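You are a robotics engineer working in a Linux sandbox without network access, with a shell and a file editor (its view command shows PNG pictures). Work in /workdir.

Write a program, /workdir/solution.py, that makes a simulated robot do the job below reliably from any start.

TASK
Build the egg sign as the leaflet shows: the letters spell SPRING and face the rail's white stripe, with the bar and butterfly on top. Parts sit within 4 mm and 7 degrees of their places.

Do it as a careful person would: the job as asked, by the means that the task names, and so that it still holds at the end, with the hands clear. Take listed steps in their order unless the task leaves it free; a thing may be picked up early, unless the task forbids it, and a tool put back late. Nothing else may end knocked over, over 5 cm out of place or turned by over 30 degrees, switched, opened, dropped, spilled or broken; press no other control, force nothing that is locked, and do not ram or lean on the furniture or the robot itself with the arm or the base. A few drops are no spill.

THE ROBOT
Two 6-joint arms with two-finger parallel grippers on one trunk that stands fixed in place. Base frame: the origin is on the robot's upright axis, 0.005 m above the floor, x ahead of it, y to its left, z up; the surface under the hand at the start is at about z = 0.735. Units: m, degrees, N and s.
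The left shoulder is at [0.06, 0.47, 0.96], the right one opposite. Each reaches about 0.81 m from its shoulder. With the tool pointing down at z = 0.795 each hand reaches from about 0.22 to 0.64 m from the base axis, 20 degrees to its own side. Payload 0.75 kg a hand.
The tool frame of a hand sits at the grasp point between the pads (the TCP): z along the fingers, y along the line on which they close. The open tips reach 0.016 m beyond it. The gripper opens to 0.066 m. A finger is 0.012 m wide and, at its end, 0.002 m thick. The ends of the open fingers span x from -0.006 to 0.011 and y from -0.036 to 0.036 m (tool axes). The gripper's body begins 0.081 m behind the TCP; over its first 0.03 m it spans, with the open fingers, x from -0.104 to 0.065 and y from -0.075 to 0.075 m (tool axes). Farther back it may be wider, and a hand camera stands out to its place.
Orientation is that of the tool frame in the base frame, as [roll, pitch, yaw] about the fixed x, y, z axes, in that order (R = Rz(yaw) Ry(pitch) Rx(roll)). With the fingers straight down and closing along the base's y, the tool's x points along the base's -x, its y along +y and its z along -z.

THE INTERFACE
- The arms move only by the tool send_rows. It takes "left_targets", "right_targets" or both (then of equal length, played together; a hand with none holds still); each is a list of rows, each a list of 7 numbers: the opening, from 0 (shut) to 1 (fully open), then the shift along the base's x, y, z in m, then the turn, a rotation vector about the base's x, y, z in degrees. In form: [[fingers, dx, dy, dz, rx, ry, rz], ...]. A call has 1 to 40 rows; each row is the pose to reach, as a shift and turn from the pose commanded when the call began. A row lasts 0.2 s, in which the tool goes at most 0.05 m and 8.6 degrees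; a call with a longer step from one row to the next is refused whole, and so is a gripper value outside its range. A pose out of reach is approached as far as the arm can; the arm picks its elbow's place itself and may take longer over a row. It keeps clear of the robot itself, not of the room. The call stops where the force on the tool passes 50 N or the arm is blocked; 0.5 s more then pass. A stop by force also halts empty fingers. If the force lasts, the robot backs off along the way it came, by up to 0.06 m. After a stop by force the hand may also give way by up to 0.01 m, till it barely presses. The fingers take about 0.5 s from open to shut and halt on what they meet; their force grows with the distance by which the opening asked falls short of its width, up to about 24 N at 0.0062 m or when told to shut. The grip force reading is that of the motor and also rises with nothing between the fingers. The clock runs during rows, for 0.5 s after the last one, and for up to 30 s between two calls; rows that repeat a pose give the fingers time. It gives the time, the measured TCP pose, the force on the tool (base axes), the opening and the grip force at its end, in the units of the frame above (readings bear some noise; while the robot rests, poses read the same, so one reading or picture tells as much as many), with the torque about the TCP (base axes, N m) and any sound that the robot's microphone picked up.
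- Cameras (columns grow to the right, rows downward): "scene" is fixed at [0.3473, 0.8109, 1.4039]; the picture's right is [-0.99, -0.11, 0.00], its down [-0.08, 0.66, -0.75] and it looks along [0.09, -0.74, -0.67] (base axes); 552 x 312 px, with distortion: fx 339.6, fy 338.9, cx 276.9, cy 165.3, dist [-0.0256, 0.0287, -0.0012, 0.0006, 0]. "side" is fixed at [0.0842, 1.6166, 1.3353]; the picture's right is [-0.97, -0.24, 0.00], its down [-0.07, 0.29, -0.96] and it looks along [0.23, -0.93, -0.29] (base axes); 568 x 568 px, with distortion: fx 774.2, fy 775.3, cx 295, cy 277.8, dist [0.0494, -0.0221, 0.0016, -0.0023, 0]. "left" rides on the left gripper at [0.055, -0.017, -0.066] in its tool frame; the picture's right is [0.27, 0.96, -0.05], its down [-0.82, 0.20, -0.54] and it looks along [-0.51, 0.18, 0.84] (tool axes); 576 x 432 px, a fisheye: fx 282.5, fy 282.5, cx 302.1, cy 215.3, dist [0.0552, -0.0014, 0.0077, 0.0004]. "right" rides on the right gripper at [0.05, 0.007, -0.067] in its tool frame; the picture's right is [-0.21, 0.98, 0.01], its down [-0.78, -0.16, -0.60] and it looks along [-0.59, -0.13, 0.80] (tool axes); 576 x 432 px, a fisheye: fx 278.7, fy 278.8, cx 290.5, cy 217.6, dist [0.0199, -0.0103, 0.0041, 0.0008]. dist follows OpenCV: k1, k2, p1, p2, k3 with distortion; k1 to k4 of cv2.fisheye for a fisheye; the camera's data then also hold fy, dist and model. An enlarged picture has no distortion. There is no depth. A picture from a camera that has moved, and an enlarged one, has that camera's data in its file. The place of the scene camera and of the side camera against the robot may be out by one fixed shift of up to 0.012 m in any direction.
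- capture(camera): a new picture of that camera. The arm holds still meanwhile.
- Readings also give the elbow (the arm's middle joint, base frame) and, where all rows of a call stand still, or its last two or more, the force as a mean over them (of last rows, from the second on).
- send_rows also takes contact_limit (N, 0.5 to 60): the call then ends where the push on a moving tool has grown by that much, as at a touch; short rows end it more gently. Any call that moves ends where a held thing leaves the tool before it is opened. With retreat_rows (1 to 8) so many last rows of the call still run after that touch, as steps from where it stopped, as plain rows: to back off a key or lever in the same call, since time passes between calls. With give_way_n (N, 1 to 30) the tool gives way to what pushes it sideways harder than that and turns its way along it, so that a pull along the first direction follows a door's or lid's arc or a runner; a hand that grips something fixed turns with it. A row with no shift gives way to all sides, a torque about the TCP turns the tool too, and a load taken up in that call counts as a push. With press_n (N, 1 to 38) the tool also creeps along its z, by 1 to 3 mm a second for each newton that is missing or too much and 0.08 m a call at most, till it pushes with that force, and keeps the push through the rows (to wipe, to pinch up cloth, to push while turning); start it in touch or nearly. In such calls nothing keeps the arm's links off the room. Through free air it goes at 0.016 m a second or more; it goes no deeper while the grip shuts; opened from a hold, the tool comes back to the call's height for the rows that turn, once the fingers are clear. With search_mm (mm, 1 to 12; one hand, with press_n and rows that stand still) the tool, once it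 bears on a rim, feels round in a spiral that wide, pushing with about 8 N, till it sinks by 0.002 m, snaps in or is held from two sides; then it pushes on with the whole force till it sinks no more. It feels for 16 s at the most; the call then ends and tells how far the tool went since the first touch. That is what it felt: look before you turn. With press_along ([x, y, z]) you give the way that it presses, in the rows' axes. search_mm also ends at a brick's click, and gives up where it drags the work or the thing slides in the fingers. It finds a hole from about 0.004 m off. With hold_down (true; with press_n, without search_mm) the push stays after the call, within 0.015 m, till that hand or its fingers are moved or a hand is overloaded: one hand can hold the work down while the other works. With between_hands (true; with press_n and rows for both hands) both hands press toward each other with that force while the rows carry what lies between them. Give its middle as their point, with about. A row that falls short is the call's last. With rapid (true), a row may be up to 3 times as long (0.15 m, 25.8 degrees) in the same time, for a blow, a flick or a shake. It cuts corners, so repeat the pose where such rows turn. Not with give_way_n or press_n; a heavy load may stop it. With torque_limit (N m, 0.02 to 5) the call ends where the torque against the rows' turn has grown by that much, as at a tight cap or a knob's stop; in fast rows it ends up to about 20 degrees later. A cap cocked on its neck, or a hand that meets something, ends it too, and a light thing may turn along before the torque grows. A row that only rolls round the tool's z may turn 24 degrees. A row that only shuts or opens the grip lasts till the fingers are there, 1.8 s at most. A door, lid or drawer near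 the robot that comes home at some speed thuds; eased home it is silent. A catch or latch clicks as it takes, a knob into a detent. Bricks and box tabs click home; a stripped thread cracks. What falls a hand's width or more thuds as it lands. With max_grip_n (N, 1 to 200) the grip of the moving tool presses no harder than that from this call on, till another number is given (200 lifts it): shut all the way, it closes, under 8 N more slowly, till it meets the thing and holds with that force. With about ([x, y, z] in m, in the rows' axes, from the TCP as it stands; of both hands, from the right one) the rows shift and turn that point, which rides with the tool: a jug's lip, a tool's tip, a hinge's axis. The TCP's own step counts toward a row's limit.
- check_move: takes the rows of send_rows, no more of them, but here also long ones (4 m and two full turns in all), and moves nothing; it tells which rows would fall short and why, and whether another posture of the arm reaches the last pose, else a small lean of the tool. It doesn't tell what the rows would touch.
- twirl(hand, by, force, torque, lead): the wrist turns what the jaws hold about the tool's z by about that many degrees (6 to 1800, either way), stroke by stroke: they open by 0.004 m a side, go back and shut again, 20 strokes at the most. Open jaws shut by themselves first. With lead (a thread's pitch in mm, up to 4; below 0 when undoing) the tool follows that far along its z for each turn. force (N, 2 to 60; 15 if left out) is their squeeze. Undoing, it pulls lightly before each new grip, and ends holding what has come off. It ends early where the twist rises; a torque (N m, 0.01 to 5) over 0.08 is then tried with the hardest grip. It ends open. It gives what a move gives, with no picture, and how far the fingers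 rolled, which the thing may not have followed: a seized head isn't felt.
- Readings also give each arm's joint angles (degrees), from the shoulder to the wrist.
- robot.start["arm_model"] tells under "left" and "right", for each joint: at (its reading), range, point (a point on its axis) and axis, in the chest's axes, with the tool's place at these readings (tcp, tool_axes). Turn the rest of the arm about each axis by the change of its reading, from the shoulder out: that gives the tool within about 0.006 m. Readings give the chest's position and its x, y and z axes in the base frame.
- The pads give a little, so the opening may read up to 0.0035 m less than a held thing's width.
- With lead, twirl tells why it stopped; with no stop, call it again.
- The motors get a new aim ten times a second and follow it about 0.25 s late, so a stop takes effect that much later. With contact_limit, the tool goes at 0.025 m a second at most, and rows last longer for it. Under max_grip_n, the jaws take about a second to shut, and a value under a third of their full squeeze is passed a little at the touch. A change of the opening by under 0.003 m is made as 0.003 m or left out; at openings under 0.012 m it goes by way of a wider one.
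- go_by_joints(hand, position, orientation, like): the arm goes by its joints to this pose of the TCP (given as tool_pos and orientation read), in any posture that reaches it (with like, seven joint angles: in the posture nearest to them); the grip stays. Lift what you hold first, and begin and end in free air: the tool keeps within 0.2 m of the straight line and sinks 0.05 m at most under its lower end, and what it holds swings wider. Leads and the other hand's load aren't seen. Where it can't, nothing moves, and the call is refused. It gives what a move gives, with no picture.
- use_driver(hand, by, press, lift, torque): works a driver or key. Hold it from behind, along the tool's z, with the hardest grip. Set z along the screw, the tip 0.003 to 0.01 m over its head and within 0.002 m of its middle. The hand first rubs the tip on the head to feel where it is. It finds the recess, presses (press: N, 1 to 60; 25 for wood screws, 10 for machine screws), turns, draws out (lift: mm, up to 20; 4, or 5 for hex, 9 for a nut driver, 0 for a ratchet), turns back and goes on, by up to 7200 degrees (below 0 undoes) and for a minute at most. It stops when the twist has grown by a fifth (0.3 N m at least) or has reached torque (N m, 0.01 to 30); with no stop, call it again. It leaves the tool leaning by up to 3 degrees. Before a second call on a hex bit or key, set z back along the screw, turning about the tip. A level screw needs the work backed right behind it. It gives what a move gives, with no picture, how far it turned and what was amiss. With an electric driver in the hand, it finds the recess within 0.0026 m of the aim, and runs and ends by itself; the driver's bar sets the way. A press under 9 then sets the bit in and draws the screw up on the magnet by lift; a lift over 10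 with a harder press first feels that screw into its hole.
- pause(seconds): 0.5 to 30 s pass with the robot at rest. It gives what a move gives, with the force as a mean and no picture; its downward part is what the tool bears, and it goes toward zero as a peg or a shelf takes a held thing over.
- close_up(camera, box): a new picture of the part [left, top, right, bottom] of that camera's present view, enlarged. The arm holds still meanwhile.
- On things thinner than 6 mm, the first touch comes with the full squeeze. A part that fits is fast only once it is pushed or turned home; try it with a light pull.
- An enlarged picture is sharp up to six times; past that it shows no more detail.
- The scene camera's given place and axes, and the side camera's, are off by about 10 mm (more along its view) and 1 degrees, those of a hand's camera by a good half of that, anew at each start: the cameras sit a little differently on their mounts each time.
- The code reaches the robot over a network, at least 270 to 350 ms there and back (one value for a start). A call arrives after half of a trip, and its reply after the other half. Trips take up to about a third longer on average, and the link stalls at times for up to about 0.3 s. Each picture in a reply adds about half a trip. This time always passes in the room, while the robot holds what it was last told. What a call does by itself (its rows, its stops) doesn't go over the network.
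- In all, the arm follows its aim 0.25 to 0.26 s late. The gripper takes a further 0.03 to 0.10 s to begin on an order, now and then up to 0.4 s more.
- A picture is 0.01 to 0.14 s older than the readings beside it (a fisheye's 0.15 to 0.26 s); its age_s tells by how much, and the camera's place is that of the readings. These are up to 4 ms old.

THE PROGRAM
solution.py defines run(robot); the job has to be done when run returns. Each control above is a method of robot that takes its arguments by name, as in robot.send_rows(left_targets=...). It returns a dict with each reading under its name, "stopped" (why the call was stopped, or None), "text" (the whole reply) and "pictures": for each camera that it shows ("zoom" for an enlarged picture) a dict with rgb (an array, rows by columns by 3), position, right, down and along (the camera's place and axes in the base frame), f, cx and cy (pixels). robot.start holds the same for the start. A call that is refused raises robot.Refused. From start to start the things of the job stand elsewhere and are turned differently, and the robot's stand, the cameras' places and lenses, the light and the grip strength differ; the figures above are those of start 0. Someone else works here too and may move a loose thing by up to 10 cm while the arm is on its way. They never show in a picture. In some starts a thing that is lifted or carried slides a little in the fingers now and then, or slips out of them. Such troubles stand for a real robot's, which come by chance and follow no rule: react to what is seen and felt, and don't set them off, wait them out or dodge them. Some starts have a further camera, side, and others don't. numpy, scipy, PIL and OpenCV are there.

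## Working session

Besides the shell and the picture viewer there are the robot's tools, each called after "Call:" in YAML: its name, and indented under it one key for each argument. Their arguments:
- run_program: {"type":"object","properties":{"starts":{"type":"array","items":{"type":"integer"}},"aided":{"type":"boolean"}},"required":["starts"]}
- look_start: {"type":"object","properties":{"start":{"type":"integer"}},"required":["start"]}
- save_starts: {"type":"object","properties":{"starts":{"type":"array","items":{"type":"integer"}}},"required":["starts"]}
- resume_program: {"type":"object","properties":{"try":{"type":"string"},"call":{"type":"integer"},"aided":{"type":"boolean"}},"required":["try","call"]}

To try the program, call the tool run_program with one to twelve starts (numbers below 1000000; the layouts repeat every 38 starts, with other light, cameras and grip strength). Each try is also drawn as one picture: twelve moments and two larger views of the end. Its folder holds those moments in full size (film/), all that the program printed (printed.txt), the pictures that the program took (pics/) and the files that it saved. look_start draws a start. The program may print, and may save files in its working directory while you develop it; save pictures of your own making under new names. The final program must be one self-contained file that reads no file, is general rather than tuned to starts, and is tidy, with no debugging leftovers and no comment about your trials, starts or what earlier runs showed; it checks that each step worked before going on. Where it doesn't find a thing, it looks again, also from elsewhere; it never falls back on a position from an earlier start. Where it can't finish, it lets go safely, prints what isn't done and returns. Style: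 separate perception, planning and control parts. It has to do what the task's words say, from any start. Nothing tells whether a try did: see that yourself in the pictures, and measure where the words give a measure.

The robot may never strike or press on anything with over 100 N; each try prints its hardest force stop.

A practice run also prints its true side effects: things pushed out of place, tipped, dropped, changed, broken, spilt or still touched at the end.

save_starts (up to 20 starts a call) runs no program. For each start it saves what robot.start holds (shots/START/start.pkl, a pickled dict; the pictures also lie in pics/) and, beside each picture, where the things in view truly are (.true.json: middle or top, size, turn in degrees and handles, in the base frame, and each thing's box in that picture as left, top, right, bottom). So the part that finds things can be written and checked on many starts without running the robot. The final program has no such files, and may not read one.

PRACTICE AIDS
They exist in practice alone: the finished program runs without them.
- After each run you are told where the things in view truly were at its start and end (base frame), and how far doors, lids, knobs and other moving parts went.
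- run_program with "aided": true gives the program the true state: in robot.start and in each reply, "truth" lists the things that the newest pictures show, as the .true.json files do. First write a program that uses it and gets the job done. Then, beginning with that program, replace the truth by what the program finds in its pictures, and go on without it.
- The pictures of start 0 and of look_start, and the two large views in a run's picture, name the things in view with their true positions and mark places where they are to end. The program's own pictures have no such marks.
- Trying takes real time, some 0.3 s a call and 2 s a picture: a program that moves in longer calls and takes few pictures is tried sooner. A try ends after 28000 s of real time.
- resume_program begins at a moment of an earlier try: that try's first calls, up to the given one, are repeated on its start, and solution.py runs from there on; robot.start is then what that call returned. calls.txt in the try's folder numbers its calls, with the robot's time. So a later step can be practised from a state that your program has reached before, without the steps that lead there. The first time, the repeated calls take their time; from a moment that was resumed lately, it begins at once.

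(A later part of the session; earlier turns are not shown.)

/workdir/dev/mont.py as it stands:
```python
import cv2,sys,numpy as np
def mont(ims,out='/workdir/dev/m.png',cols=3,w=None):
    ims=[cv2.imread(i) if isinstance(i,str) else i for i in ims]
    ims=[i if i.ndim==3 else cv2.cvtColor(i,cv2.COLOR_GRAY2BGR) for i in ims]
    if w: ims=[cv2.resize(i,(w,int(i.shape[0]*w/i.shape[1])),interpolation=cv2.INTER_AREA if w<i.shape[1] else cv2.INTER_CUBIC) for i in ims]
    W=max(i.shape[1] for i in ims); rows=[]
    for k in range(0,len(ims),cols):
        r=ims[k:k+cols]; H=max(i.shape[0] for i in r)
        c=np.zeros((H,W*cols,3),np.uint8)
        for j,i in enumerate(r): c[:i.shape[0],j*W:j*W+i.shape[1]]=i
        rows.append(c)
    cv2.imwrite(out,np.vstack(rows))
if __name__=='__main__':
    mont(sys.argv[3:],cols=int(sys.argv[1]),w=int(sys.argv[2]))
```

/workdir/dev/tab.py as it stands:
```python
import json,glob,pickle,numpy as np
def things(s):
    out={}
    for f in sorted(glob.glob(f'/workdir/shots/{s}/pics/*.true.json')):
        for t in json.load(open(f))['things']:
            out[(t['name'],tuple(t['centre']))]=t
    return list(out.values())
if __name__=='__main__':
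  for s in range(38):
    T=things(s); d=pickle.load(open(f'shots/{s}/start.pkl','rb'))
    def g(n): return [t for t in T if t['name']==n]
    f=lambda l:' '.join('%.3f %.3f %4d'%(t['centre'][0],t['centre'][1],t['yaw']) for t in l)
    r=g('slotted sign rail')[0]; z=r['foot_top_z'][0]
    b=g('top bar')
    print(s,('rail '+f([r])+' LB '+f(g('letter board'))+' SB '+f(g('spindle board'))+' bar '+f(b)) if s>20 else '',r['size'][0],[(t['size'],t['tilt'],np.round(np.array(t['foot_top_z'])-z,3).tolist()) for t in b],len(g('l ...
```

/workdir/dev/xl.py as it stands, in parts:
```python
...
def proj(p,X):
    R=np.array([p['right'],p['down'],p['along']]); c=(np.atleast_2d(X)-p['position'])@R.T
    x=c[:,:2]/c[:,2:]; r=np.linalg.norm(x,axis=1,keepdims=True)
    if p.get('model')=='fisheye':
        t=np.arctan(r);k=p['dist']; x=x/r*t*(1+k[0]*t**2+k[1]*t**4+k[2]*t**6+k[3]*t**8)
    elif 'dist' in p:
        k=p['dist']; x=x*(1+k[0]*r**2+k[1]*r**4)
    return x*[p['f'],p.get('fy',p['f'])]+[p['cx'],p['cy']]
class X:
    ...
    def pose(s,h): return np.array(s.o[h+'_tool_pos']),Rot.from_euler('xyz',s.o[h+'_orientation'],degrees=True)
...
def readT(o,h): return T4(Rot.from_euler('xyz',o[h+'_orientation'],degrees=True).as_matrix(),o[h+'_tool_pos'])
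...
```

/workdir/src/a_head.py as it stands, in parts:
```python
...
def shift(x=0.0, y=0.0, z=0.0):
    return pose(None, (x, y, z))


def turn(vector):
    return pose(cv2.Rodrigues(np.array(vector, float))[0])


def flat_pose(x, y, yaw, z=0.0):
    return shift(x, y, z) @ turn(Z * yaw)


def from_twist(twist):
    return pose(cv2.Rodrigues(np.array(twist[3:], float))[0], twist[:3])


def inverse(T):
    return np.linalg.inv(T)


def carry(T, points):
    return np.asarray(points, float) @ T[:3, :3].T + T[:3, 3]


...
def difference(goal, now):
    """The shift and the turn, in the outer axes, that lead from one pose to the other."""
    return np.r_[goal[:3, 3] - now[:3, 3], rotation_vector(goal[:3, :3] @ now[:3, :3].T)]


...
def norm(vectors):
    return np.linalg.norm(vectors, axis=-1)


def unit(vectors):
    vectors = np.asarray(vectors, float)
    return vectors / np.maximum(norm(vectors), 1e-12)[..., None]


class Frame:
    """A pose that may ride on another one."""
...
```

View /workdir/dev/m.png

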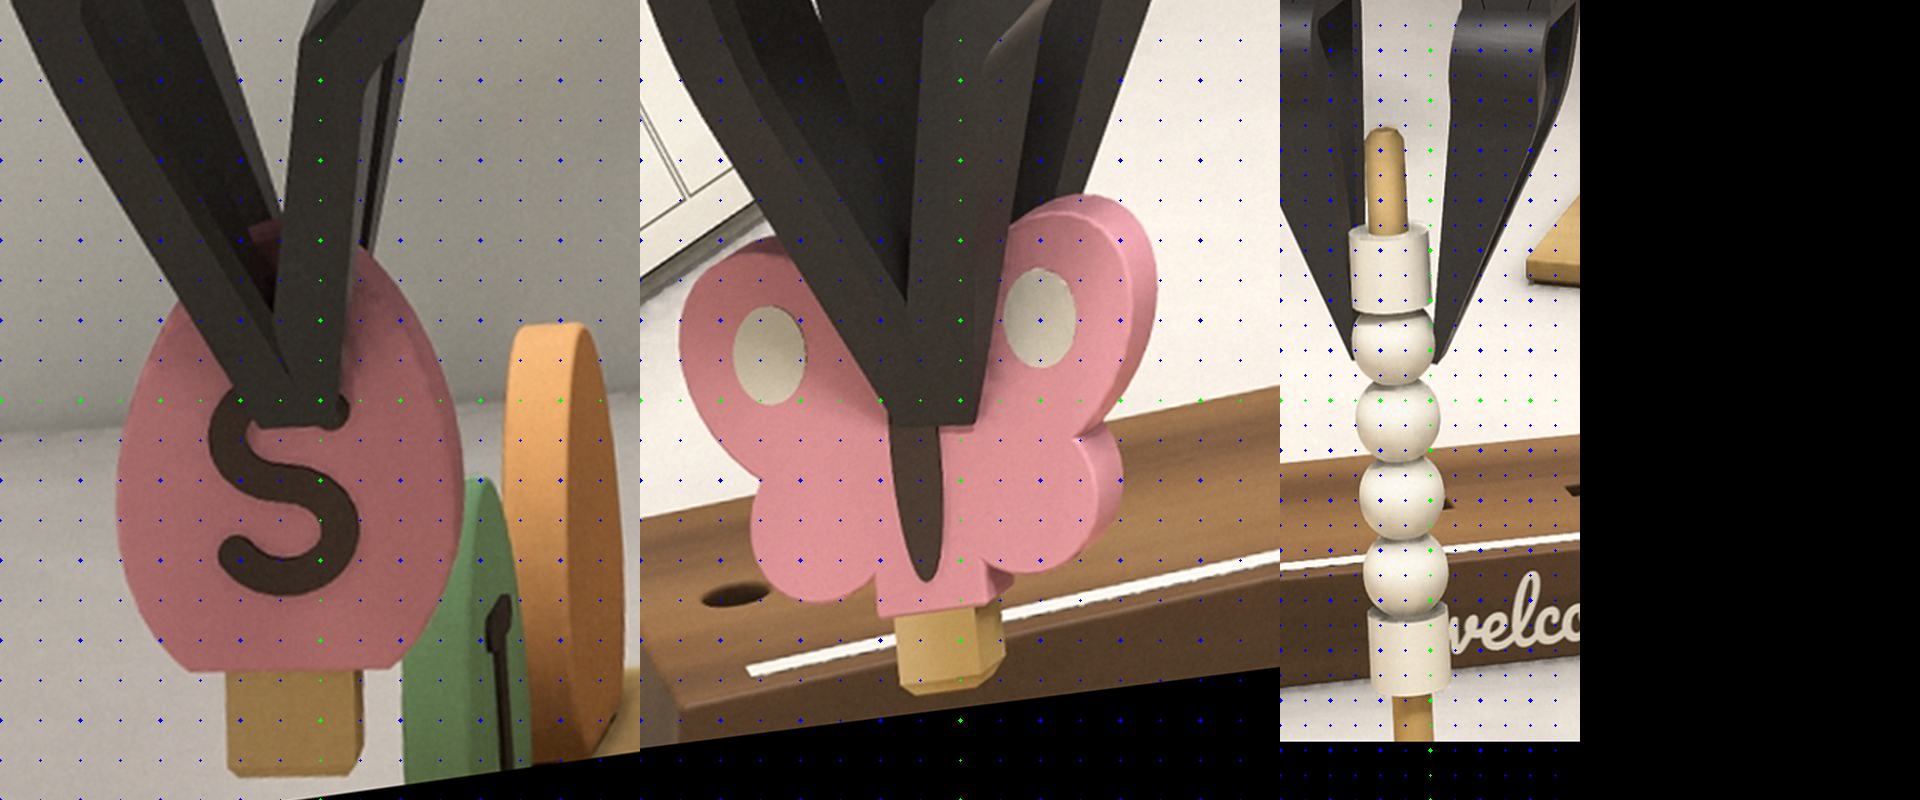

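```bash
cd /workdir; cat > src/b_shapes.py <<'E'

# ====================================================================== geometry: shapes
# The kit is drawn in millimetres at its nominal size; its true scale is measured at each start.
# An upright part has its origin in the middle of the shoulder on which it stands. The rail's
# stripe and an egg's letter lie toward -y.

WORD = 'SPRING'
RAIL_SIZE = np.array([340.0, 75.0, 26.0])
SLOT_XS = (np.arange(6) - 2.5) * 47.0
SLOT_SIZE = (18.0, 9.0)
HOLE_X = 155.0
HOLE_RADIUS = 4.6
STRIPE = (0.0, -31.0, 320.0, 4.0)
BAR_SIZE = np.array([336.0, 24.0, 14.0])
BAR_SLOT_SIZE = (12.0, 8.0)
SPINDLE_HEIGHT = 92.0
SPINDLE_TOP = 112.0
PLATE = 8.0
LETTER_BOARD_SIZE = (220.0, 270.0)
RIDGE_YS = (-70.0, 50.0)
RIDGE_SIZE = (220.0, 24.0, 25.0)
EGG_SEATS = [(x, y, RIDGE_SIZE[2]) for y in RIDGE_YS for x in (-74.0, 0.0, 74.0)]
SPINDLE_BOARD_SIZE = (140.0, 350.0)
BLOCK_WIDTH = 34.0
SPINDLE_SEATS = [(35.0, -110.0, 27.0), (35.0, -20.0, 27.0)]
BUTTERFLY_SEAT = (35.0, 80.0, 31.0)


def rectangle(x, y, length, width):
    return np.array([(-1, -1), (1, -1), (1, 1), (-1, 1)]) * (length / 2, width / 2) + (x, y)


def ellipse(x, y, a, b=None, slant=0.0, corners=20):
    t = np.arange(corners) * 2 * np.pi / corners
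    points = np.c_[a * np.cos(t), (b or a) * np.sin(t)]
    return points @ turn(Z * slant)[:2, :2].T + (x, y)


def level(outline, z):
    return np.insert(outline, 2, z, axis=1)


def upright(outline, y):
    return np.insert(outline, 1, y, axis=1)


def prism(outline, bottom, top):
    return np.r_[level(outline, bottom), level(outline, top)]


def slab(outline, thickness):
    return np.r_[upright(outline, -thickness / 2), upright(outline, thickness / 2)]


def box(xs, ys, zs):
    return np.array(list(itertools.product(xs, ys, zs)), float)


def tab(length, width, depth, chamfer=1.5):
    return np.r_[prism(rectangle(0, 0, length, width), chamfer - depth, 0),
                 level(rectangle(0, 0, length - 2 * chamfer, width - 2 * chamfer), -depth)]


class Shape:
    """Convex pieces, balls and marks, which together tell what edges a camera sees."""

    def __init__(self, scale=1.0):
        self.mm = scale * MM
        self.pieces = []
        self.balls = []
        self.lines = []
        self._table = None

    def add_piece(self, corners, paint, foot=True, creases=False):
        """Without a paint the piece only hides things; without a foot its lowest edges are left out."""
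        corners = np.asarray(corners, float) * self.mm
        hull = ConvexHull(corners)
        middle = (corners.min(0) + corners.max(0)) / 2
        self.pieces.append((np.unique(hull.equations.round(7), axis=0), middle,
                            norm(corners - middle).max(), corners[hull.vertices]))
        if paint is None:
            return
        for face, neighbours in enumerate(hull.neighbors):
            for opposite, other in enumerate(neighbours):
                first, second = hull.equations[[face, other], :3]
                a, b = corners[np.delete(hull.simplices[face], opposite)]
                at_foot = max(a[2], b[2]) < corners[:, 2].min() + 1e-6
                if other < face or first @ second > 0.99999 or (at_foot and not foot):
                    continue
                sharp = creases and first @ second < 0.3
                self.lines.append((a, b, first, second, unit(first + second), sharp, 0, paint))

    def add_ball(self, centre, radius, paint):
        self.balls.append((np.array(centre) * self.mm, radius * self.mm, paint))

    def add_mark(self, outline, normal, ground, shade):
        """A hole (shade -1) or a light patch (shade +1) in a face whose paint is `ground`."""
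        outline = outline * self.mm
        for a, b in zip(outline, np.roll(outline, -1, axis=0)):
            inward = unit(outline.mean(0) - (a + b) / 2)
            self.lines.append((a, b, normal, normal, inward, True, shade, ground))

    @property
    def corners(self):
        return np.vstack([piece[3] for piece in self.pieces])

    def edges(self, eye, spacing):
        """Points on the edges that face the eye: place, direction, side away from the paint, shade, paint."""
        if self._table is None:
            self._table = [np.array(column) for column in zip(*self.lines)]
        a, b, first, second, away, sharp, shade, paint = self._table
        sight = unit(eye - (a + b) / 2)
        facing = np.c_[(sight * first).sum(1), (sight * second).sum(1)]
        shown = (facing.prod(1) < 0) | (sharp & (facing.min(1) > 0.15))
        angle = norm(unit(a - eye) - unit(b - eye))
        counts = np.diff(np.floor(np.r_[0, np.cumsum(shown * angle / spacing)] + 0.5)).astype(int)
        counts = np.where(counts > 12, 12 + (counts - 12) // 3, counts)
        line = np.repeat(np.arange(len(a)), counts)
        along = (np.arange(len(line)) - (np.cumsum(counts) - counts)[line] + 1) / (counts[line] + 1)
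        found = [(a[line] + (b - a)[line] * along[:, None], unit(b - a)[line], away[line], shade[line], paint[line])]
        for centre, radius, ball_paint in self.balls:
            distance = max(norm(eye - centre), 1.01 * radius)
            axis = unit(eye - centre)
            count = int(np.clip(2 * np.pi * radius / distance / spacing, 8, 40))
            t = np.arange(count)[:, None] * 2 * np.pi / count
            across = unit(np.cross(axis, Z + 0.01 * X))
            out = np.cos(t) * across + np.sin(t) * np.cross(axis, across)
            rim = centre + axis * radius ** 2 / distance + out * radius * np.sqrt(1 - (radius / distance) ** 2)
            found.append((rim, np.cross(axis, out), out, np.zeros(count, int), np.full(count, ball_paint)))
        return [np.concatenate(column) for column in zip(*found)]

    def hides(self, eye, points, margin):
        """Which points lie behind or in the shape, grown by the margin."""
        rays = points - eye
        lengths = np.maximum((rays ** 2).sum(1), 1e-12)

        def passes(centre, radius):
            nearest = np.clip(rays @ (centre - eye) / lengths, 0, 1)
            return norm(eye + rays * nearest[:, None] - centre) < radius + margin

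        hidden = np.zeros(len(points), bool)
        for centre, radius, _ in self.balls:
            hidden |= passes(centre, radius)
        for planes, middle, radius, _ in self.pieces:
            near = np.flatnonzero(passes(middle, radius) & ~hidden)
            if len(near):
                slope = rays[near] @ planes[:, :3].T
                slope[np.abs(slope) < 1e-12] = 1e-12
                meets = (margin - planes[:, 3] - planes[:, :3] @ eye) / slope
                enter = np.where(slope < 0, meets, 0).max(1)
                leave = np.where(slope > 0, meets, 1).min(1)
                hidden[near] = np.maximum(enter, 0) < np.minimum(leave, 1)
        return hidden

    def clearance(self, points):
        """About how far each point lies outside the shape."""
        gaps = [(points @ planes[:, :3].T + planes[:, 3]).max(-1) for planes, *_ in self.pieces]
        gaps += [norm(points - centre) - radius for centre, radius, _ in self.balls]
        return np.min(gaps, axis=0)


def rail_shape(scale):
    shape = Shape(scale)
    top = RAIL_SIZE[2]
    shape.add_piece(prism(rectangle(0, 0, *RAIL_SIZE[:2]), 0, top), 'brown', foot=False)
    for x in SLOT_XS:
        shape.add_mark(level(rectangle(x, 0, *SLOT_SIZE), top), Z, 'brown', -1)
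    for x in (-HOLE_X, HOLE_X):
        shape.add_mark(level(ellipse(x, 0, HOLE_RADIUS), top), Z, 'brown', -1)
    shape.add_mark(level(rectangle(*STRIPE), top), Z, 'brown', 1)
    return shape


def bar_shape(scale):
    shape = Shape(scale)
    half = BAR_SIZE[2] / 2
    shape.add_piece(prism(rectangle(0, 0, *BAR_SIZE[:2]), -half, half), 'brown')
    for side in (-1, 1):
        for outline in (ellipse(-HOLE_X, 0, HOLE_RADIUS), ellipse(HOLE_X, 0, HOLE_RADIUS),
                        rectangle(0, 0, *BAR_SLOT_SIZE)):
            shape.add_mark(level(outline, side * half), side * Z, 'brown', -1)
    return shape


def letter_board_shape(scale):
    shape = Shape(scale)
    shape.add_piece(prism(rectangle(0, 0, *LETTER_BOARD_SIZE), 0, PLATE), 'pine', foot=False)
    for y in RIDGE_YS:
        shape.add_piece(prism(rectangle(0, y, *RIDGE_SIZE[:2]), PLATE, RIDGE_SIZE[2]), 'pine', False, True)
    for x, y, z in EGG_SEATS:
        shape.add_mark(level(rectangle(x, y, *SLOT_SIZE), z), Z, 'pine', -1)
    return shape


def spindle_board_shape(scale):
    shape = Shape(scale)
    shape.add_piece(prism(rectangle(0, 0, *SPINDLE_BOARD_SIZE), 0, PLATE), 'pine', foot=False)
    for x, y, z in SPINDLE_SEATS + [BUTTERFLY_SEAT]:
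        shape.add_piece(prism(rectangle(x, y, BLOCK_WIDTH, BLOCK_WIDTH), PLATE, z), 'pine', False, True)
        hole = ellipse(x, y, HOLE_RADIUS) if (x, y, z) in SPINDLE_SEATS else rectangle(x, y, *BAR_SLOT_SIZE)
        shape.add_mark(level(hole, z), Z, 'pine', -1)
    return shape


def egg_shape(scale, paint):
    shape = Shape(scale)
    first = np.arcsin(-25 / 30)
    t = np.linspace(first, np.pi - first, 33)
    shape.add_piece(slab(np.c_[21 * np.cos(t) * (1 - 0.13 * np.sin(t)), 25 + 30 * np.sin(t)], 9), paint)
    shape.add_piece(tab(16, 7, 14), 'pine')
    return shape


def spindle_shape(scale):
    shape = Shape(scale)
    step = SPINDLE_HEIGHT / 6
    for bottom in (0, 5 * step):
        shape.add_piece(prism(ellipse(0, 0, 8), bottom, bottom + step), 'white')
    for bead in range(1, 5):
        shape.add_ball((0, 0, (bead + 0.5) * step), 8.2, 'white')
    peg, tip = ellipse(0, 0, 3.9, corners=16), ellipse(0, 0, 2.0, corners=16)
    shape.add_piece(np.r_[prism(peg, -14, 0), level(tip, -16)], 'pine')
    shape.add_piece(np.r_[prism(peg, SPINDLE_HEIGHT, SPINDLE_TOP - 2), level(tip, SPINDLE_TOP)], 'pine')
    return shape


def butterfly_shape(scale):
    shape = Shape(scale)
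    for side in (-1, 1):
        shape.add_piece(slab(ellipse(side * 15.5, 31, 12, 15.5, -side * 25 * DEG, 28), 8), 'pink')
        shape.add_piece(slab(ellipse(side * 12.3, 12.5, 9.5), 8), 'pink')
        for face in (-1, 1):
            shape.add_mark(upright(ellipse(side * 17, 34, 4.5, 6), face * 4), face * Y, 'pink', 0)
    shape.add_piece(slab(rectangle(0, 17, 14, 34), 8), 'pink')
    shape.add_piece(tab(10, 6, 10), 'pine')
    return shape


# The hand is drawn in its tool frame. A finger's sections are (z, least x, most x, inner y, outer y).
FINGER_END = [(16.0, -4.0, 7.0, 0.0, 2.0), (-20.0, -23.0, 13.5, 1.0, 17.5)]
FINGER_ROOT = [(-20.0, -23.0, 13.5, 1.0, 17.5), (-42.0, -31.0, 29.0, 1.5, 27.0), (-56.0, -31.0, 31.0, 1.5, 30.0),
               (-81.0, -24.0, 24.0, 1.5, 28.0)]


def finger_shape(side):
    shape = Shape()
    for sections, paint in ((FINGER_END, 'black'), (FINGER_ROOT, None)):
        corners = [box((x0, x1), (side * y0, side * y1), [z]) for z, x0, x1, y0, y1 in sections]
        shape.add_piece(np.vstack(corners), paint, foot=False)
    return shape


def palm_shape():
    shape = Shape()
    shape.add_piece(box((-30, 30), (-75, 75), (-125, -81)), None)
    shape.add_piece(box((-104, 65), (-25, 25), (-150, -81)), None)
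    return shape


class Body(Frame):
    def __init__(self, name, shape, local=None, parent=None):
        super().__init__(local, parent)
        self.name = name
        self.shape = shape

    def spot(self, x=0.0, y=0.0, z=0.0):
        """The pose of a point of the drawing, in the base frame."""
        return self.pose @ shift(*(np.array([x, y, z]) * self.shape.mm))

    def point(self, x=0.0, y=0.0, z=0.0):
        return self.spot(x, y, z)[:3, 3]

    def clearance(self, points):
        return self.shape.clearance(carry(inverse(self.pose), points))

E
cat > src/d_fit.py <<'E'

# ====================================================================== perception: pictures and edges

# Each paint: log(red / green), log(blue / green), the spread of these, and its least and most
# brightness against the table's.
PAINTS = {
    'brown': (0.40, -0.42, 0.20, 0.10, 0.75),
    'pine': (0.24, -0.58, 0.22, 0.18, 1.10),
    'white': (0.02, -0.06, 0.14, 0.25, 1.60),
    'black': (0.00, 0.00, 0.25, 0.00, 0.42),
    'pink': (0.48, 0.10, 0.20, 0.15, 1.30),
    'yellow': (0.14, -0.90, 0.28, 0.15, 1.30),
    'blue': (-0.42, 0.28, 0.24, 0.15, 1.30),
    'green': (-0.32, -0.34, 0.22, 0.15, 1.30),
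    'purple': (0.22, 0.44, 0.22, 0.15, 1.30),
    'orange': (0.48, -0.62, 0.24, 0.15, 1.30),
    'any': (0.00, 0.00, 9.00, 0.10, 1.60),
}


def sample(image, pixels):
    flat = np.asarray(pixels, np.float32).reshape(-1, 2)
    width = 1024
    grid = np.resize(flat, (len(flat) // width + 1, width, 2))
    values = cv2.remap(image, grid, None, cv2.INTER_LINEAR, borderMode=cv2.BORDER_REPLICATE)
    return values.reshape(-1, *image.shape[2:])[:len(flat)].reshape(*np.shape(pixels)[:-1], *image.shape[2:])


def chroma(colours):
    logs = np.log(colours + 0.02)
    return np.stack([logs[..., 0] - logs[..., 1], logs[..., 2] - logs[..., 1]], -1)


def likeness(colours, paint):
    """From 0 to 1; `paint` is a row of PAINTS, or an array of rows."""
    paint = np.asarray(paint, np.float32)
    off = ((chroma(colours) - paint[..., :2]) ** 2).sum(-1) / paint[..., 2] ** 2
    light = colours.mean(-1)
    beyond = np.maximum(np.maximum(paint[..., 3] / (light + 1e-3), light / paint[..., 4]) - 1, 0)
    return 1 / (1 + off ** 2 / 2 + (5 * beyond) ** 2)


def camera_pose(picture):
    axes = np.array([picture['right'], picture['down'], picture['along']], float).T
    return pose(Rotation.from_matrix(axes).as_matrix(), picture['position'])


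def table_colour(rgb):
    """The colour of the light, nearly grey surface that fills most of a wide picture."""
    colours = cv2.resize(rgb, None, fx=0.2, fy=0.2, interpolation=cv2.INTER_AREA).reshape(-1, 3).astype(float)
    least = colours.min(1)
    return np.median(colours[least >= np.percentile(least, 85)], axis=0)


class View:
    """A picture with its lens and the frame of its camera. Colours are given against the table's."""

    def __init__(self, picture, camera, white=None):
        rgb = np.ascontiguousarray(picture['rgb'])
        self.white = table_colour(rgb) if white is None else white
        self.image = cv2.GaussianBlur((rgb / self.white).astype(np.float32), (0, 0), 0.7)
        self.camera = camera
        self.size = np.array(rgb.shape[1::-1])
        self.focal = np.array([picture['f'], picture.get('fy', picture['f'])])
        self.centre = np.array([picture['cx'], picture['cy']])
        self.fisheye = picture.get('model') == 'fisheye'
        self.angles = np.linspace(0, 1.5 if self.fisheye else 1.1, 1500)
        k = picture.get('dist', np.zeros(5))
        if self.fisheye:
            self.radii = self.angles * np.polyval([k[3], k[2], k[1], k[0], 1], self.angles ** 2)
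        else:
            self.radii = np.tan(self.angles) * np.polyval([k[1], k[0], 1], np.tan(self.angles) ** 2)
        self.covers = []

    def project(self, points):
        local = carry(inverse(self.camera.pose), points)
        radius = np.interp(np.arctan2(norm(local[..., :2]), local[..., 2]), self.angles, self.radii)
        return unit(local[..., :2]) * radius[..., None] * self.focal + self.centre

    def rays(self, pixels):
        """In the camera's axes."""
        flat = (np.asarray(pixels) - self.centre) / self.focal
        angle = np.interp(norm(flat), self.radii, self.angles)[..., None]
        return np.concatenate([unit(flat) * np.sin(angle), np.cos(angle)], -1)

    def contains(self, pixels, border=4):
        inside = ((pixels >= border) & (pixels < self.size - border)).all(-1)
        if self.fisheye:
            inside &= norm(pixels - self.size / 2) < 0.5 * self.size[0]
        return inside

    def sees(self, points, bodies, owner=None):
        """Which points are in the picture and hidden neither by these bodies nor by the hands."""
        seen = self.contains(self.project(points))
        for body in list(bodies) + self.covers:
            back = inverse(body.pose)
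            margin = -0.1 * MM if body is owner else 0.8 * MM
            seen[seen] = ~body.shape.hides(carry(back, self.camera.position), carry(back, points[seen]), margin)
        return seen


class Outline:
    """The edges of one body that one view should show, and where it does show them."""

    def __init__(self, view, body, others, spacing=5.0):
        self.view, self.body = view, body
        eye = carry(inverse(body.pose), view.camera.position)
        edges = body.shape.edges(eye, spacing / view.focal[0])
        seen = view.sees(carry(body.pose, edges[0]), {body, *others}, body)
        self.points, self.tangents, self.away, self.shade, paints = (column[seen] for column in edges)
        self.paints = np.array([PAINTS[paint] for paint in paints], np.float32).reshape(-1, 5)
        self.project()

    def __len__(self):
        return len(self.points)

    def project(self):
        points = [self.points, self.points + self.tangents * 1e-4, self.points + self.away * 1e-4]
        self.pixels, ahead, aside = self.view.project(carry(self.body.pose, points))
        self.along = unit(ahead - self.pixels)
        normals = self.along[:, ::-1] * (1, -1)
        self.normals = normals * np.sign((normals * (aside - self.pixels)).sum(1))[:, None]

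    def strength(self, inner, outer):
        """How much pairs of colours, (..., edge point, 3), look like the two sides of these edges."""
        change = (outer - inner) / (0.15 + (outer + inner).mean(-1, keepdims=True) / 2)
        lighter = change.mean(-1)
        contrast = np.sqrt(lighter ** 2 + 2 * ((change - lighter[..., None]) ** 2).sum(-1))
        contrast = np.where(self.shade == 0, contrast, np.maximum(lighter * self.shade, 0))
        return contrast ** 2 / (contrast ** 2 + 0.02) * likeness(inner, self.paints)

    def support(self, offsets, gap=2.0):
        """The strength of each edge point with the whole outline shifted by each of the offsets."""
        pixels = self.pixels + np.asarray(offsets, float)[..., None, :]
        return self.strength(*(sample(self.view.image, pixels + side * gap * self.normals) for side in (-1, 1)))

    def match(self, reach):
        """Seeks each edge within `reach` pixels and notes the plane through it and the camera."""
        steps = np.arange(-int(reach) - 4, int(reach) + 5)
        lines = self.pixels + steps[:, None, None] * self.normals
        colours = sum(sample(self.view.image, lines + k * self.along) for k in (-1.2, 0, 1.2)) / 3
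        slope = norm(colours[2:] - colours[:-2])
        before, here, after = slope[1:-3], slope[2:-2], slope[3:-1]
        strength = self.strength((colours[:-6] + colours[1:-5]) / 2, (colours[5:-1] + colours[6:]) / 2)
        strength = strength * ((here >= before) & (here > after))
        steep = np.sqrt(here / (here.max(0) + 1e-9))
        best = (strength * steep * np.exp(-0.7 * (steps[3:-3, None] / reach) ** 2)).argmax(0), np.arange(len(self))
        fine = 0.5 * (after - before)[best] / np.maximum((2 * here - before - after)[best], 1e-9)
        self.offsets = steps[3:-3][best[0]] + np.clip(fine, -0.5, 0.5)
        self.weights = np.where(strength[best] > 0.12, strength[best], 0)
        found = self.pixels + self.offsets[:, None] * self.normals
        self.planes = unit(np.cross(self.view.rays(found - self.along), self.view.rays(found + self.along)))

    def agreement(self, tolerance=1.5):
        """Which edge points the picture shows where they should be."""
        if not len(self):
            return np.zeros(0, bool)
        self.project()
        self.match(tolerance + 1)
        return (self.weights > 0) & (np.abs(self.offsets) < tolerance)

    def relative_pose(self):
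        return (inverse(self.view.camera.pose) @ self.body.pose)[:3].ravel()

    def equations(self):
        """The matrix that turns the relative pose into the misses, in pixels."""
        distance = norm(carry(self.body.pose, self.points) - self.view.camera.position)
        rows = self.planes[:, :, None] * np.c_[self.points, np.ones(len(self))][:, None, :]
        return rows.reshape(-1, 12) * (self.view.focal[0] / distance)[:, None]


class Loose:
    """A frame whose pose is to be fitted. The spreads are in millimetres and degrees, in its own axes."""

    def __init__(self, frame, mm, degrees):
        self.frame, self.start = frame, frame.local
        self.spread = np.r_[np.ones(3) * mm * MM, np.ones(3) * degrees * DEG]
        self.value = np.zeros(6)

    def set(self, value):
        self.value = value
        self.frame.local = self.start @ from_twist(value * self.spread)


class Numbers:
    """An array that is to be fitted in place."""

    def __init__(self, array, spread):
        self.array, self.start = array, array.copy()
        self.spread = np.ones(len(array)) * spread
        self.value = np.zeros(len(array))

    def set(self, value):
        self.value = value
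        self.array[:] = self.start + value * self.spread


def adjust(outlines, unknowns, tolerances):
    """One robust least-squares step of the unknowns toward the matched edges. Returns their covariance."""
    now = np.array([outline.relative_pose() for outline in outlines])
    slopes, active = [], []
    for unknown in unknowns:
        value = unknown.value
        for k in np.flatnonzero(unknown.spread):
            unknown.set(value + 1e-3 * np.eye(len(value))[k])
            slopes.append((np.array([outline.relative_pose() for outline in outlines]) - now) / 1e-3)
            active.append((unknown, k))
        unknown.set(value)
    slopes = np.transpose(slopes, (1, 2, 0))
    rows = [outline.equations() for outline in outlines]
    misses = np.concatenate([a @ b for a, b in zip(rows, now)])
    jacobian = np.vstack([a @ b for a, b in zip(rows, slopes)])
    weights = np.concatenate([outline.weights for outline in outlines])
    tolerance = np.repeat(tolerances, [len(outline) for outline in outlines])
    values = np.array([unknown.value[k] for unknown, k in active])
    step = np.zeros(len(values))
    for wider in (3, 2, 1.4, 1, 1):
        robust = weights / (1 + ((misses + jacobian @ step) / (wider * tolerance)) ** 2) ** 2 / (1.5 * tolerance) ** 2
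        normal = jacobian.T @ (jacobian * robust[:, None]) + np.eye(len(values))
        step = -np.linalg.solve(normal, jacobian.T @ (robust * misses) + values)
    for (unknown, k), change in zip(active, step):
        unknown.set(unknown.value + change * np.eye(len(unknown.value))[k])
    return np.linalg.inv(normal)


def fit(pairs, unknowns, others, reach):
    """Fits the unknowns so that each body lies on its edges in its view; `reach` is the first search's, in metres."""
    for stage, share in enumerate((1, 0.7, 0.45, 0.25, 0, 0)):
        if stage % 2 == 0:
            outlines = [Outline(view, body, others) for view, body in pairs]
            outlines = [outline for outline in outlines if len(outline) > 3]
        if not outlines:
            break
        tolerances = []
        for outline in outlines:
            outline.project()
            distance = np.median(norm(carry(outline.body.pose, outline.points) - outline.view.camera.position))
            pixels = np.clip(share * reach * outline.view.focal[0] / distance, 2.5, 45)
            outline.match(pixels)
            tolerances.append(0.4 * pixels)
        adjust(outlines, unknowns, tolerances)
    return outlines


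def agreement(pairs, others, tolerance=1.5):
    """The share of the edge points that are where they should be, and how many were looked at."""
    hits = np.concatenate([Outline(view, body, others).agreement(tolerance) for view, body in pairs])
    return hits.sum() / max(len(hits), 1), len(hits)


def best_shift(view, bodies, others, reach):
    """Where in the picture these bodies are, as the ray to where they should be and the ray to where they are."""
    outlines = [Outline(view, body, others, 9.0) for body in bodies]
    outlines = [outline for outline in outlines if len(outline)]
    if not outlines:
        return Z, Z
    step = max(1.5, reach / 16)
    steps = np.arange(-reach, reach + 0.01, step)
    offsets = np.stack(np.meshgrid(steps, steps), -1).reshape(-1, 2)
    score = sum(outline.support(offsets, max(2.0, 0.8 * step)).sum(-1) for outline in outlines)
    offset = offsets[(score * (1 - 0.15 * (norm(offsets) / reach) ** 2)).argmax()]
    middle = np.vstack([outline.pixels for outline in outlines]).mean(0)
    return view.rays([middle, middle + offset]) @ view.camera.pose[:3, :3].T

E
cat > dev/dv.py <<'E'
# dev: load the source parts into one namespace, drawing helpers
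import glob,sys,pickle,time,json
sys.path.insert(0,'/workdir/dev')
for _f in sorted(glob.glob('/workdir/src/*.py')): exec(compile(open(_f).read(),_f,'exec'),globals())
from mont import mont
from tab import things
np.set_printoptions(precision=3,suppress=True,linewidth=200)
def draw(view,bodies,others=(),k=1):
    im=np.ascontiguousarray(np.clip(view.image*200,0,255).astype(np.uint8)[...,::-1]); im=cv2.resize(im,None,fx=k,fy=k,interpolation=cv2.INTER_CUBIC)
    for b in bodies:
        o=Outline(view,b,others or bodies)
        if not len(o): continue
        for p,a in zip(o.pixels,o.agreement()): cv2.circle(im,tuple((((p+.5)*k-.5)*8).astype(int)),8,(0,255,0) if a else (0,0,255),-1,cv2.LINE_AA,3)
    return im
def truthpose(t): return flat_pose(*t['centre'][:2],t['yaw']*DEG,t['foot_top_z'][0])
def edge_report(outlines,minn=30,lim=.1):
    """mean offset of each model line over many fitted views, in drawing mm"""
    by={}
    for o in outlines:
        o.project();o.match(7); sh=o.body.shape; a,b=sh._table[:2]
        T=inverse(o.view.camera.pose)@o.body.pose; m=o.planes@T[:3,:3]; r=(o.planes*carry(T,o.points)).sum(1)
        d=norm(o.points[:,None]-a)+norm(o.points[:,None]-b)-norm(a-b); idx=d.argmin(1)
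        for i in np.flatnonzero((o.weights>.2)&(d.min(1)<1e-7)): by.setdefault((o.body.name,idx[i]),(sh,[]))[1].append(np.r_[m[i],-r[i]/sh.mm])
    for (n,i),(sh,v) in sorted(by.items()):
        v=np.array(v)
        if len(v)<minn: continue
        x=np.zeros(3)
        for s in (3,2,1,.5,.4,.4):
            w=1/(1+((v[:,:3]@x-v[:,3])/s)**2)**2; x=np.linalg.solve(v[:,:3].T@(v[:,:3]*w[:,None])+np.eye(3)*.01*w.sum(),v[:,:3].T@(w*v[:,3]))
        if norm(x)>lim: print(n,(sh._table[0][i]/sh.mm).round(1),(sh._table[1][i]/sh.mm).round(1),len(v),'%.2f'%w.mean(),x.round(2))
E
cat > dev/t1.py <<'E'
from dv import *
from xl import readT,readq,Kin
L=pickle.load(open('/workdir/runs/008_start0/log.pkl','rb')); s=.362/.34
T={t['name']:t for t in things(0)}
rail=Body('rail',rail_shape(s),truthpose(T['slotted sign rail'])); lb=Body('lb',letter_board_shape(s),truthpose(T['letter board'])); sb=Body('sb',spindle_board_shape(s),truthpose(T['spindle board']))
ims=[];res=[];outs=[];t0=time.time()
for i,l in enumerate(L):
    if l['cam']!='left': continue
    G=readT(l['read'],'left')
    if l['tag']!='z': hand=Frame(G); cam=Frame(inverse(G)@camera_pose(l['pic']),hand)
    v=View(l['pic'],cam)
    v.covers=[Body('f',finger_shape(k),G@shift(0,k*.033)) for k in(-1,1)]
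    for c in v.covers: c.put(hand.pose@inverse(G)@c.pose,hand)
    if l['tag']!='z':
        a,b=best_shift(v,[rail],[],40); c=cam.position; hand.local=shift(*c)@turn(np.cross(b,a))@shift(*-c)@hand.local
    h0=cam.pose
    u=[Loose(hand,15,4)]; o=fit([(v,rail)],u,[],.006); o=fit([(v,rail)],u,[],.003)
    ag=agreement([(v,rail)],[]); res.append((l,cam.pose,ag))
    if ag[0]>.6 and l['tag'] in('z','rand'): outs+=o
    if l['tag'] in('z','rand'):
        d=difference(cam.pose,camera_pose(l['pic']) if l['tag']!='z' else h0); print(l['tag'],'%.2f %d'%ag,(d[:3]/MM).round(1),(d[3:]/DEG).round(2)); ims.append(draw(v,[rail,lb,sb]+v.covers))
print(time.time()-t0); edge_report(outs,60); mont(ims[:6],cols=3); pickle.dump(res,open('/workdir/dev/res8.pkl','wb'))
E
cd dev; python3 t1.py
```

```text
rand 0.99 160 [-6.1 -9.9 -5.2] [ 4.61 -0.82  4.96]
rand 0.93 196 [-8.3 -9.2 -4.6] [ 6.04 -1.28  4.56]
rand 0.98 167 [-6.  -5.9 -5.3] [ 2.33 -2.5   3.43]
rand 0.93 213 [  7.4 -11.  -11.3] [ 3.65 -5.71  4.18]
z 0.77 251 [-2.6  4.1 -1.2] [-1.95 -1.12 -0.12]
z 0.62 266 [-1.   3.3 -2. ] [-1.39 -1.06  0.04]
rand 0.99 179 [-5.9 -9.7 -6.5] [ 4.95 -0.07  3.51]
rand 1.00 197 [  3.1  -9.7 -13.7] [ 5.33 -2.4   4.25]
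rand 0.99 174 [  3.3  -9.6 -16.1] [6.43 1.06 4.52]
rand 0.83 126 [11.6 -7.8 -5.8] [ 2.21 -5.56  5.26]
z 0.97 184 [-0.   0.2  0.6] [-0.24 -0.08  0.01]
z 0.57 232 [ 1.2 -2.1  0.2] [ 0.37  0.41 -0.  ]
rand 0.99 149 [-3.1 -9.4 -8.8] [ 4.79 -1.47  3.24]
rand 0.99 176 [  3.8 -10.7 -10.9] [ 1.62 -7.36  4.63]
rand 0.96 215 [-4.8 -9.1 -6.5] [ 3.63 -2.22  3.71]
rand 1.00 175 [  1.4 -10.5 -10.8] [ 4.02 -3.82  4.32]
z 0.79 233 [-0.9  1.9 -2.5] [-0.84 -0.56 -0.01]
z 0.64 210 [-1.1  1.9 -3.2] [-0.79 -0.86  0.12]
rand 0.99 190 [  2.6 -10.5 -10.4] [ 2.89 -6.4   4.68]
rand 0.97 193 [-7.5 -8.6 -5.6] [ 5.66 -1.84  4.4 ]
rand 1.00 153 [ 6.1 -9.7 -8.9] [ 2.92 -3.27  3.97]
rand 0.99 196 [  3.7  -8.8 -17.6] [ 6.7  -1.95  4.54]
z 0.97 249 [ 0.3 -0.4  0.1] [-0.1   0.08 -0.04]
z 0.57 202 [-12.9  12.9  -2.6] [-3.16 -3.08 -0.09]
rand 0.99 169 [-8.8 -5.4 -3.1] [ 4.68 -1.95  4.74]
rand 0.96 138 [-5.6 -7.7 -2.7] [ 1.78 -4.43  4.62]
rand 0.99 154 [ -1.6  -9.1 -12. ] [ 4.12 -2.04  3.16]
rand 0.98 188 [-2.8 -8.9 -7.7] [ 1.83 -5.51  4.32]
z 0.93 223 [-1.3  0.  -2.7] [-0.18 -0.47  0.15]
z 0.73 193 [-1.  -1.4  0.8] [0.28 0.02 0.16]
rand 0.98 220 [  2.4 -10.9 -12.9] [ 5.66 -2.07  3.97]
rand 1.00 154 [  3.2 -10.5 -12.7] [ 3.32 -5.49  5.17]
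rand 0.98 173 [-5.  -8.9 -6.7] [ 4.41 -1.39  3.63]
rand 0.99 195 [  6.4  -7.6 -10.7] [ 4.51 -1.43  4.64]
z 0.98 232 [ 0.2 -0.6 -0.4] [ 0.07 -0.05 -0.04]
z 0.70 229 [-12.3   4.1  -6.2] [-0.77 -2.87 -0.28]
4.3187947273254395
rail [170.  -37.5  26. ] [-170.   -37.5   26. ] 400 0.54 [ 0.01  0.22 -0.87]
rail [-126.5   -4.5   26. ] [-108.5   -4.5   26. ] 90 0.71 [ 0.01  0.46 -0.18]
rail [-108.5    4.5   26. ] [-126.5    4.5   26. ] 87 0.76 [ 0.01 -0.53 -0.36]
rail [-79.5  -4.5  26. ] [-61.5  -4.5  26. ] 134 0.64 [ 0.01  0.21 -0.03]
rail [-61.5  -4.5  26. ] [-61.5   4.5  26. ] 79 0.64 [-0.29 -0.01 -0.16]
rail [-61.5   4.5  26. ] [-79.5   4.5  26. ] 124 0.69 [ 0.01 -0.66 -0.25]
rail [-79.5   4.5  26. ] [-79.5  -4.5  26. ] 77 0.61 [ 0.3   0.   -0.58]
rail [-32.5  -4.5  26. ] [-14.5  -4.5  26. ] 160 0.71 [0.   0.1  0.09]
rail [-14.5  -4.5  26. ] [-14.5   4.5  26. ] 93 0.68 [-0.44 -0.01 -0.26]
rail [-14.5   4.5  26. ] [-32.5   4.5  26. ] 159 0.71 [ 0.01 -0.6  -0.32]
rail [-32.5   4.5  26. ] [-32.5  -4.5  26. ] 89 0.70 [ 0.33  0.   -0.58]
rail [14.5 -4.5 26. ] [32.5 -4.5 26. ] 192 0.73 [0.   0.1  0.08]
rail [32.5 -4.5 26. ] [32.5  4.5 26. ] 97 0.58 [-0.29 -0.01 -0.28]
rail [32.5  4.5 26. ] [14.5  4.5 26. ] 190 0.66 [ 0.02 -0.65 -0.19]
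rail [14.5  4.5 26. ] [14.5 -4.5 26. ] 110 0.52 [ 0.31 -0.   -0.57]
rail [61.5 -4.5 26. ] [79.5 -4.5 26. ] 185 0.74 [0.   0.01 0.21]
rail [79.5 -4.5 26. ] [79.5  4.5 26. ] 89 0.66 [-0.13 -0.   -0.1 ]
rail [79.5  4.5 26. ] [61.5  4.5 26. ] 178 0.62 [ 0.02 -0.62 -0.19]
rail [61.5  4.5 26. ] [61.5 -4.5 26. ] 102 0.54 [ 0.58 -0.01 -0.24]
rail [108.5  -4.5  26. ] [126.5  -4.5  26. ] 102 0.78 [0.   0.07 0.25]
rail [126.5   4.5  26. ] [108.5   4.5  26. ] 88 0.62 [ 0.02 -0.72 -0.  ]
rail [-160.  -33.   26.] [160. -33.  26.] 946 0.84 [ 0.   -0.08 -0.22]
```

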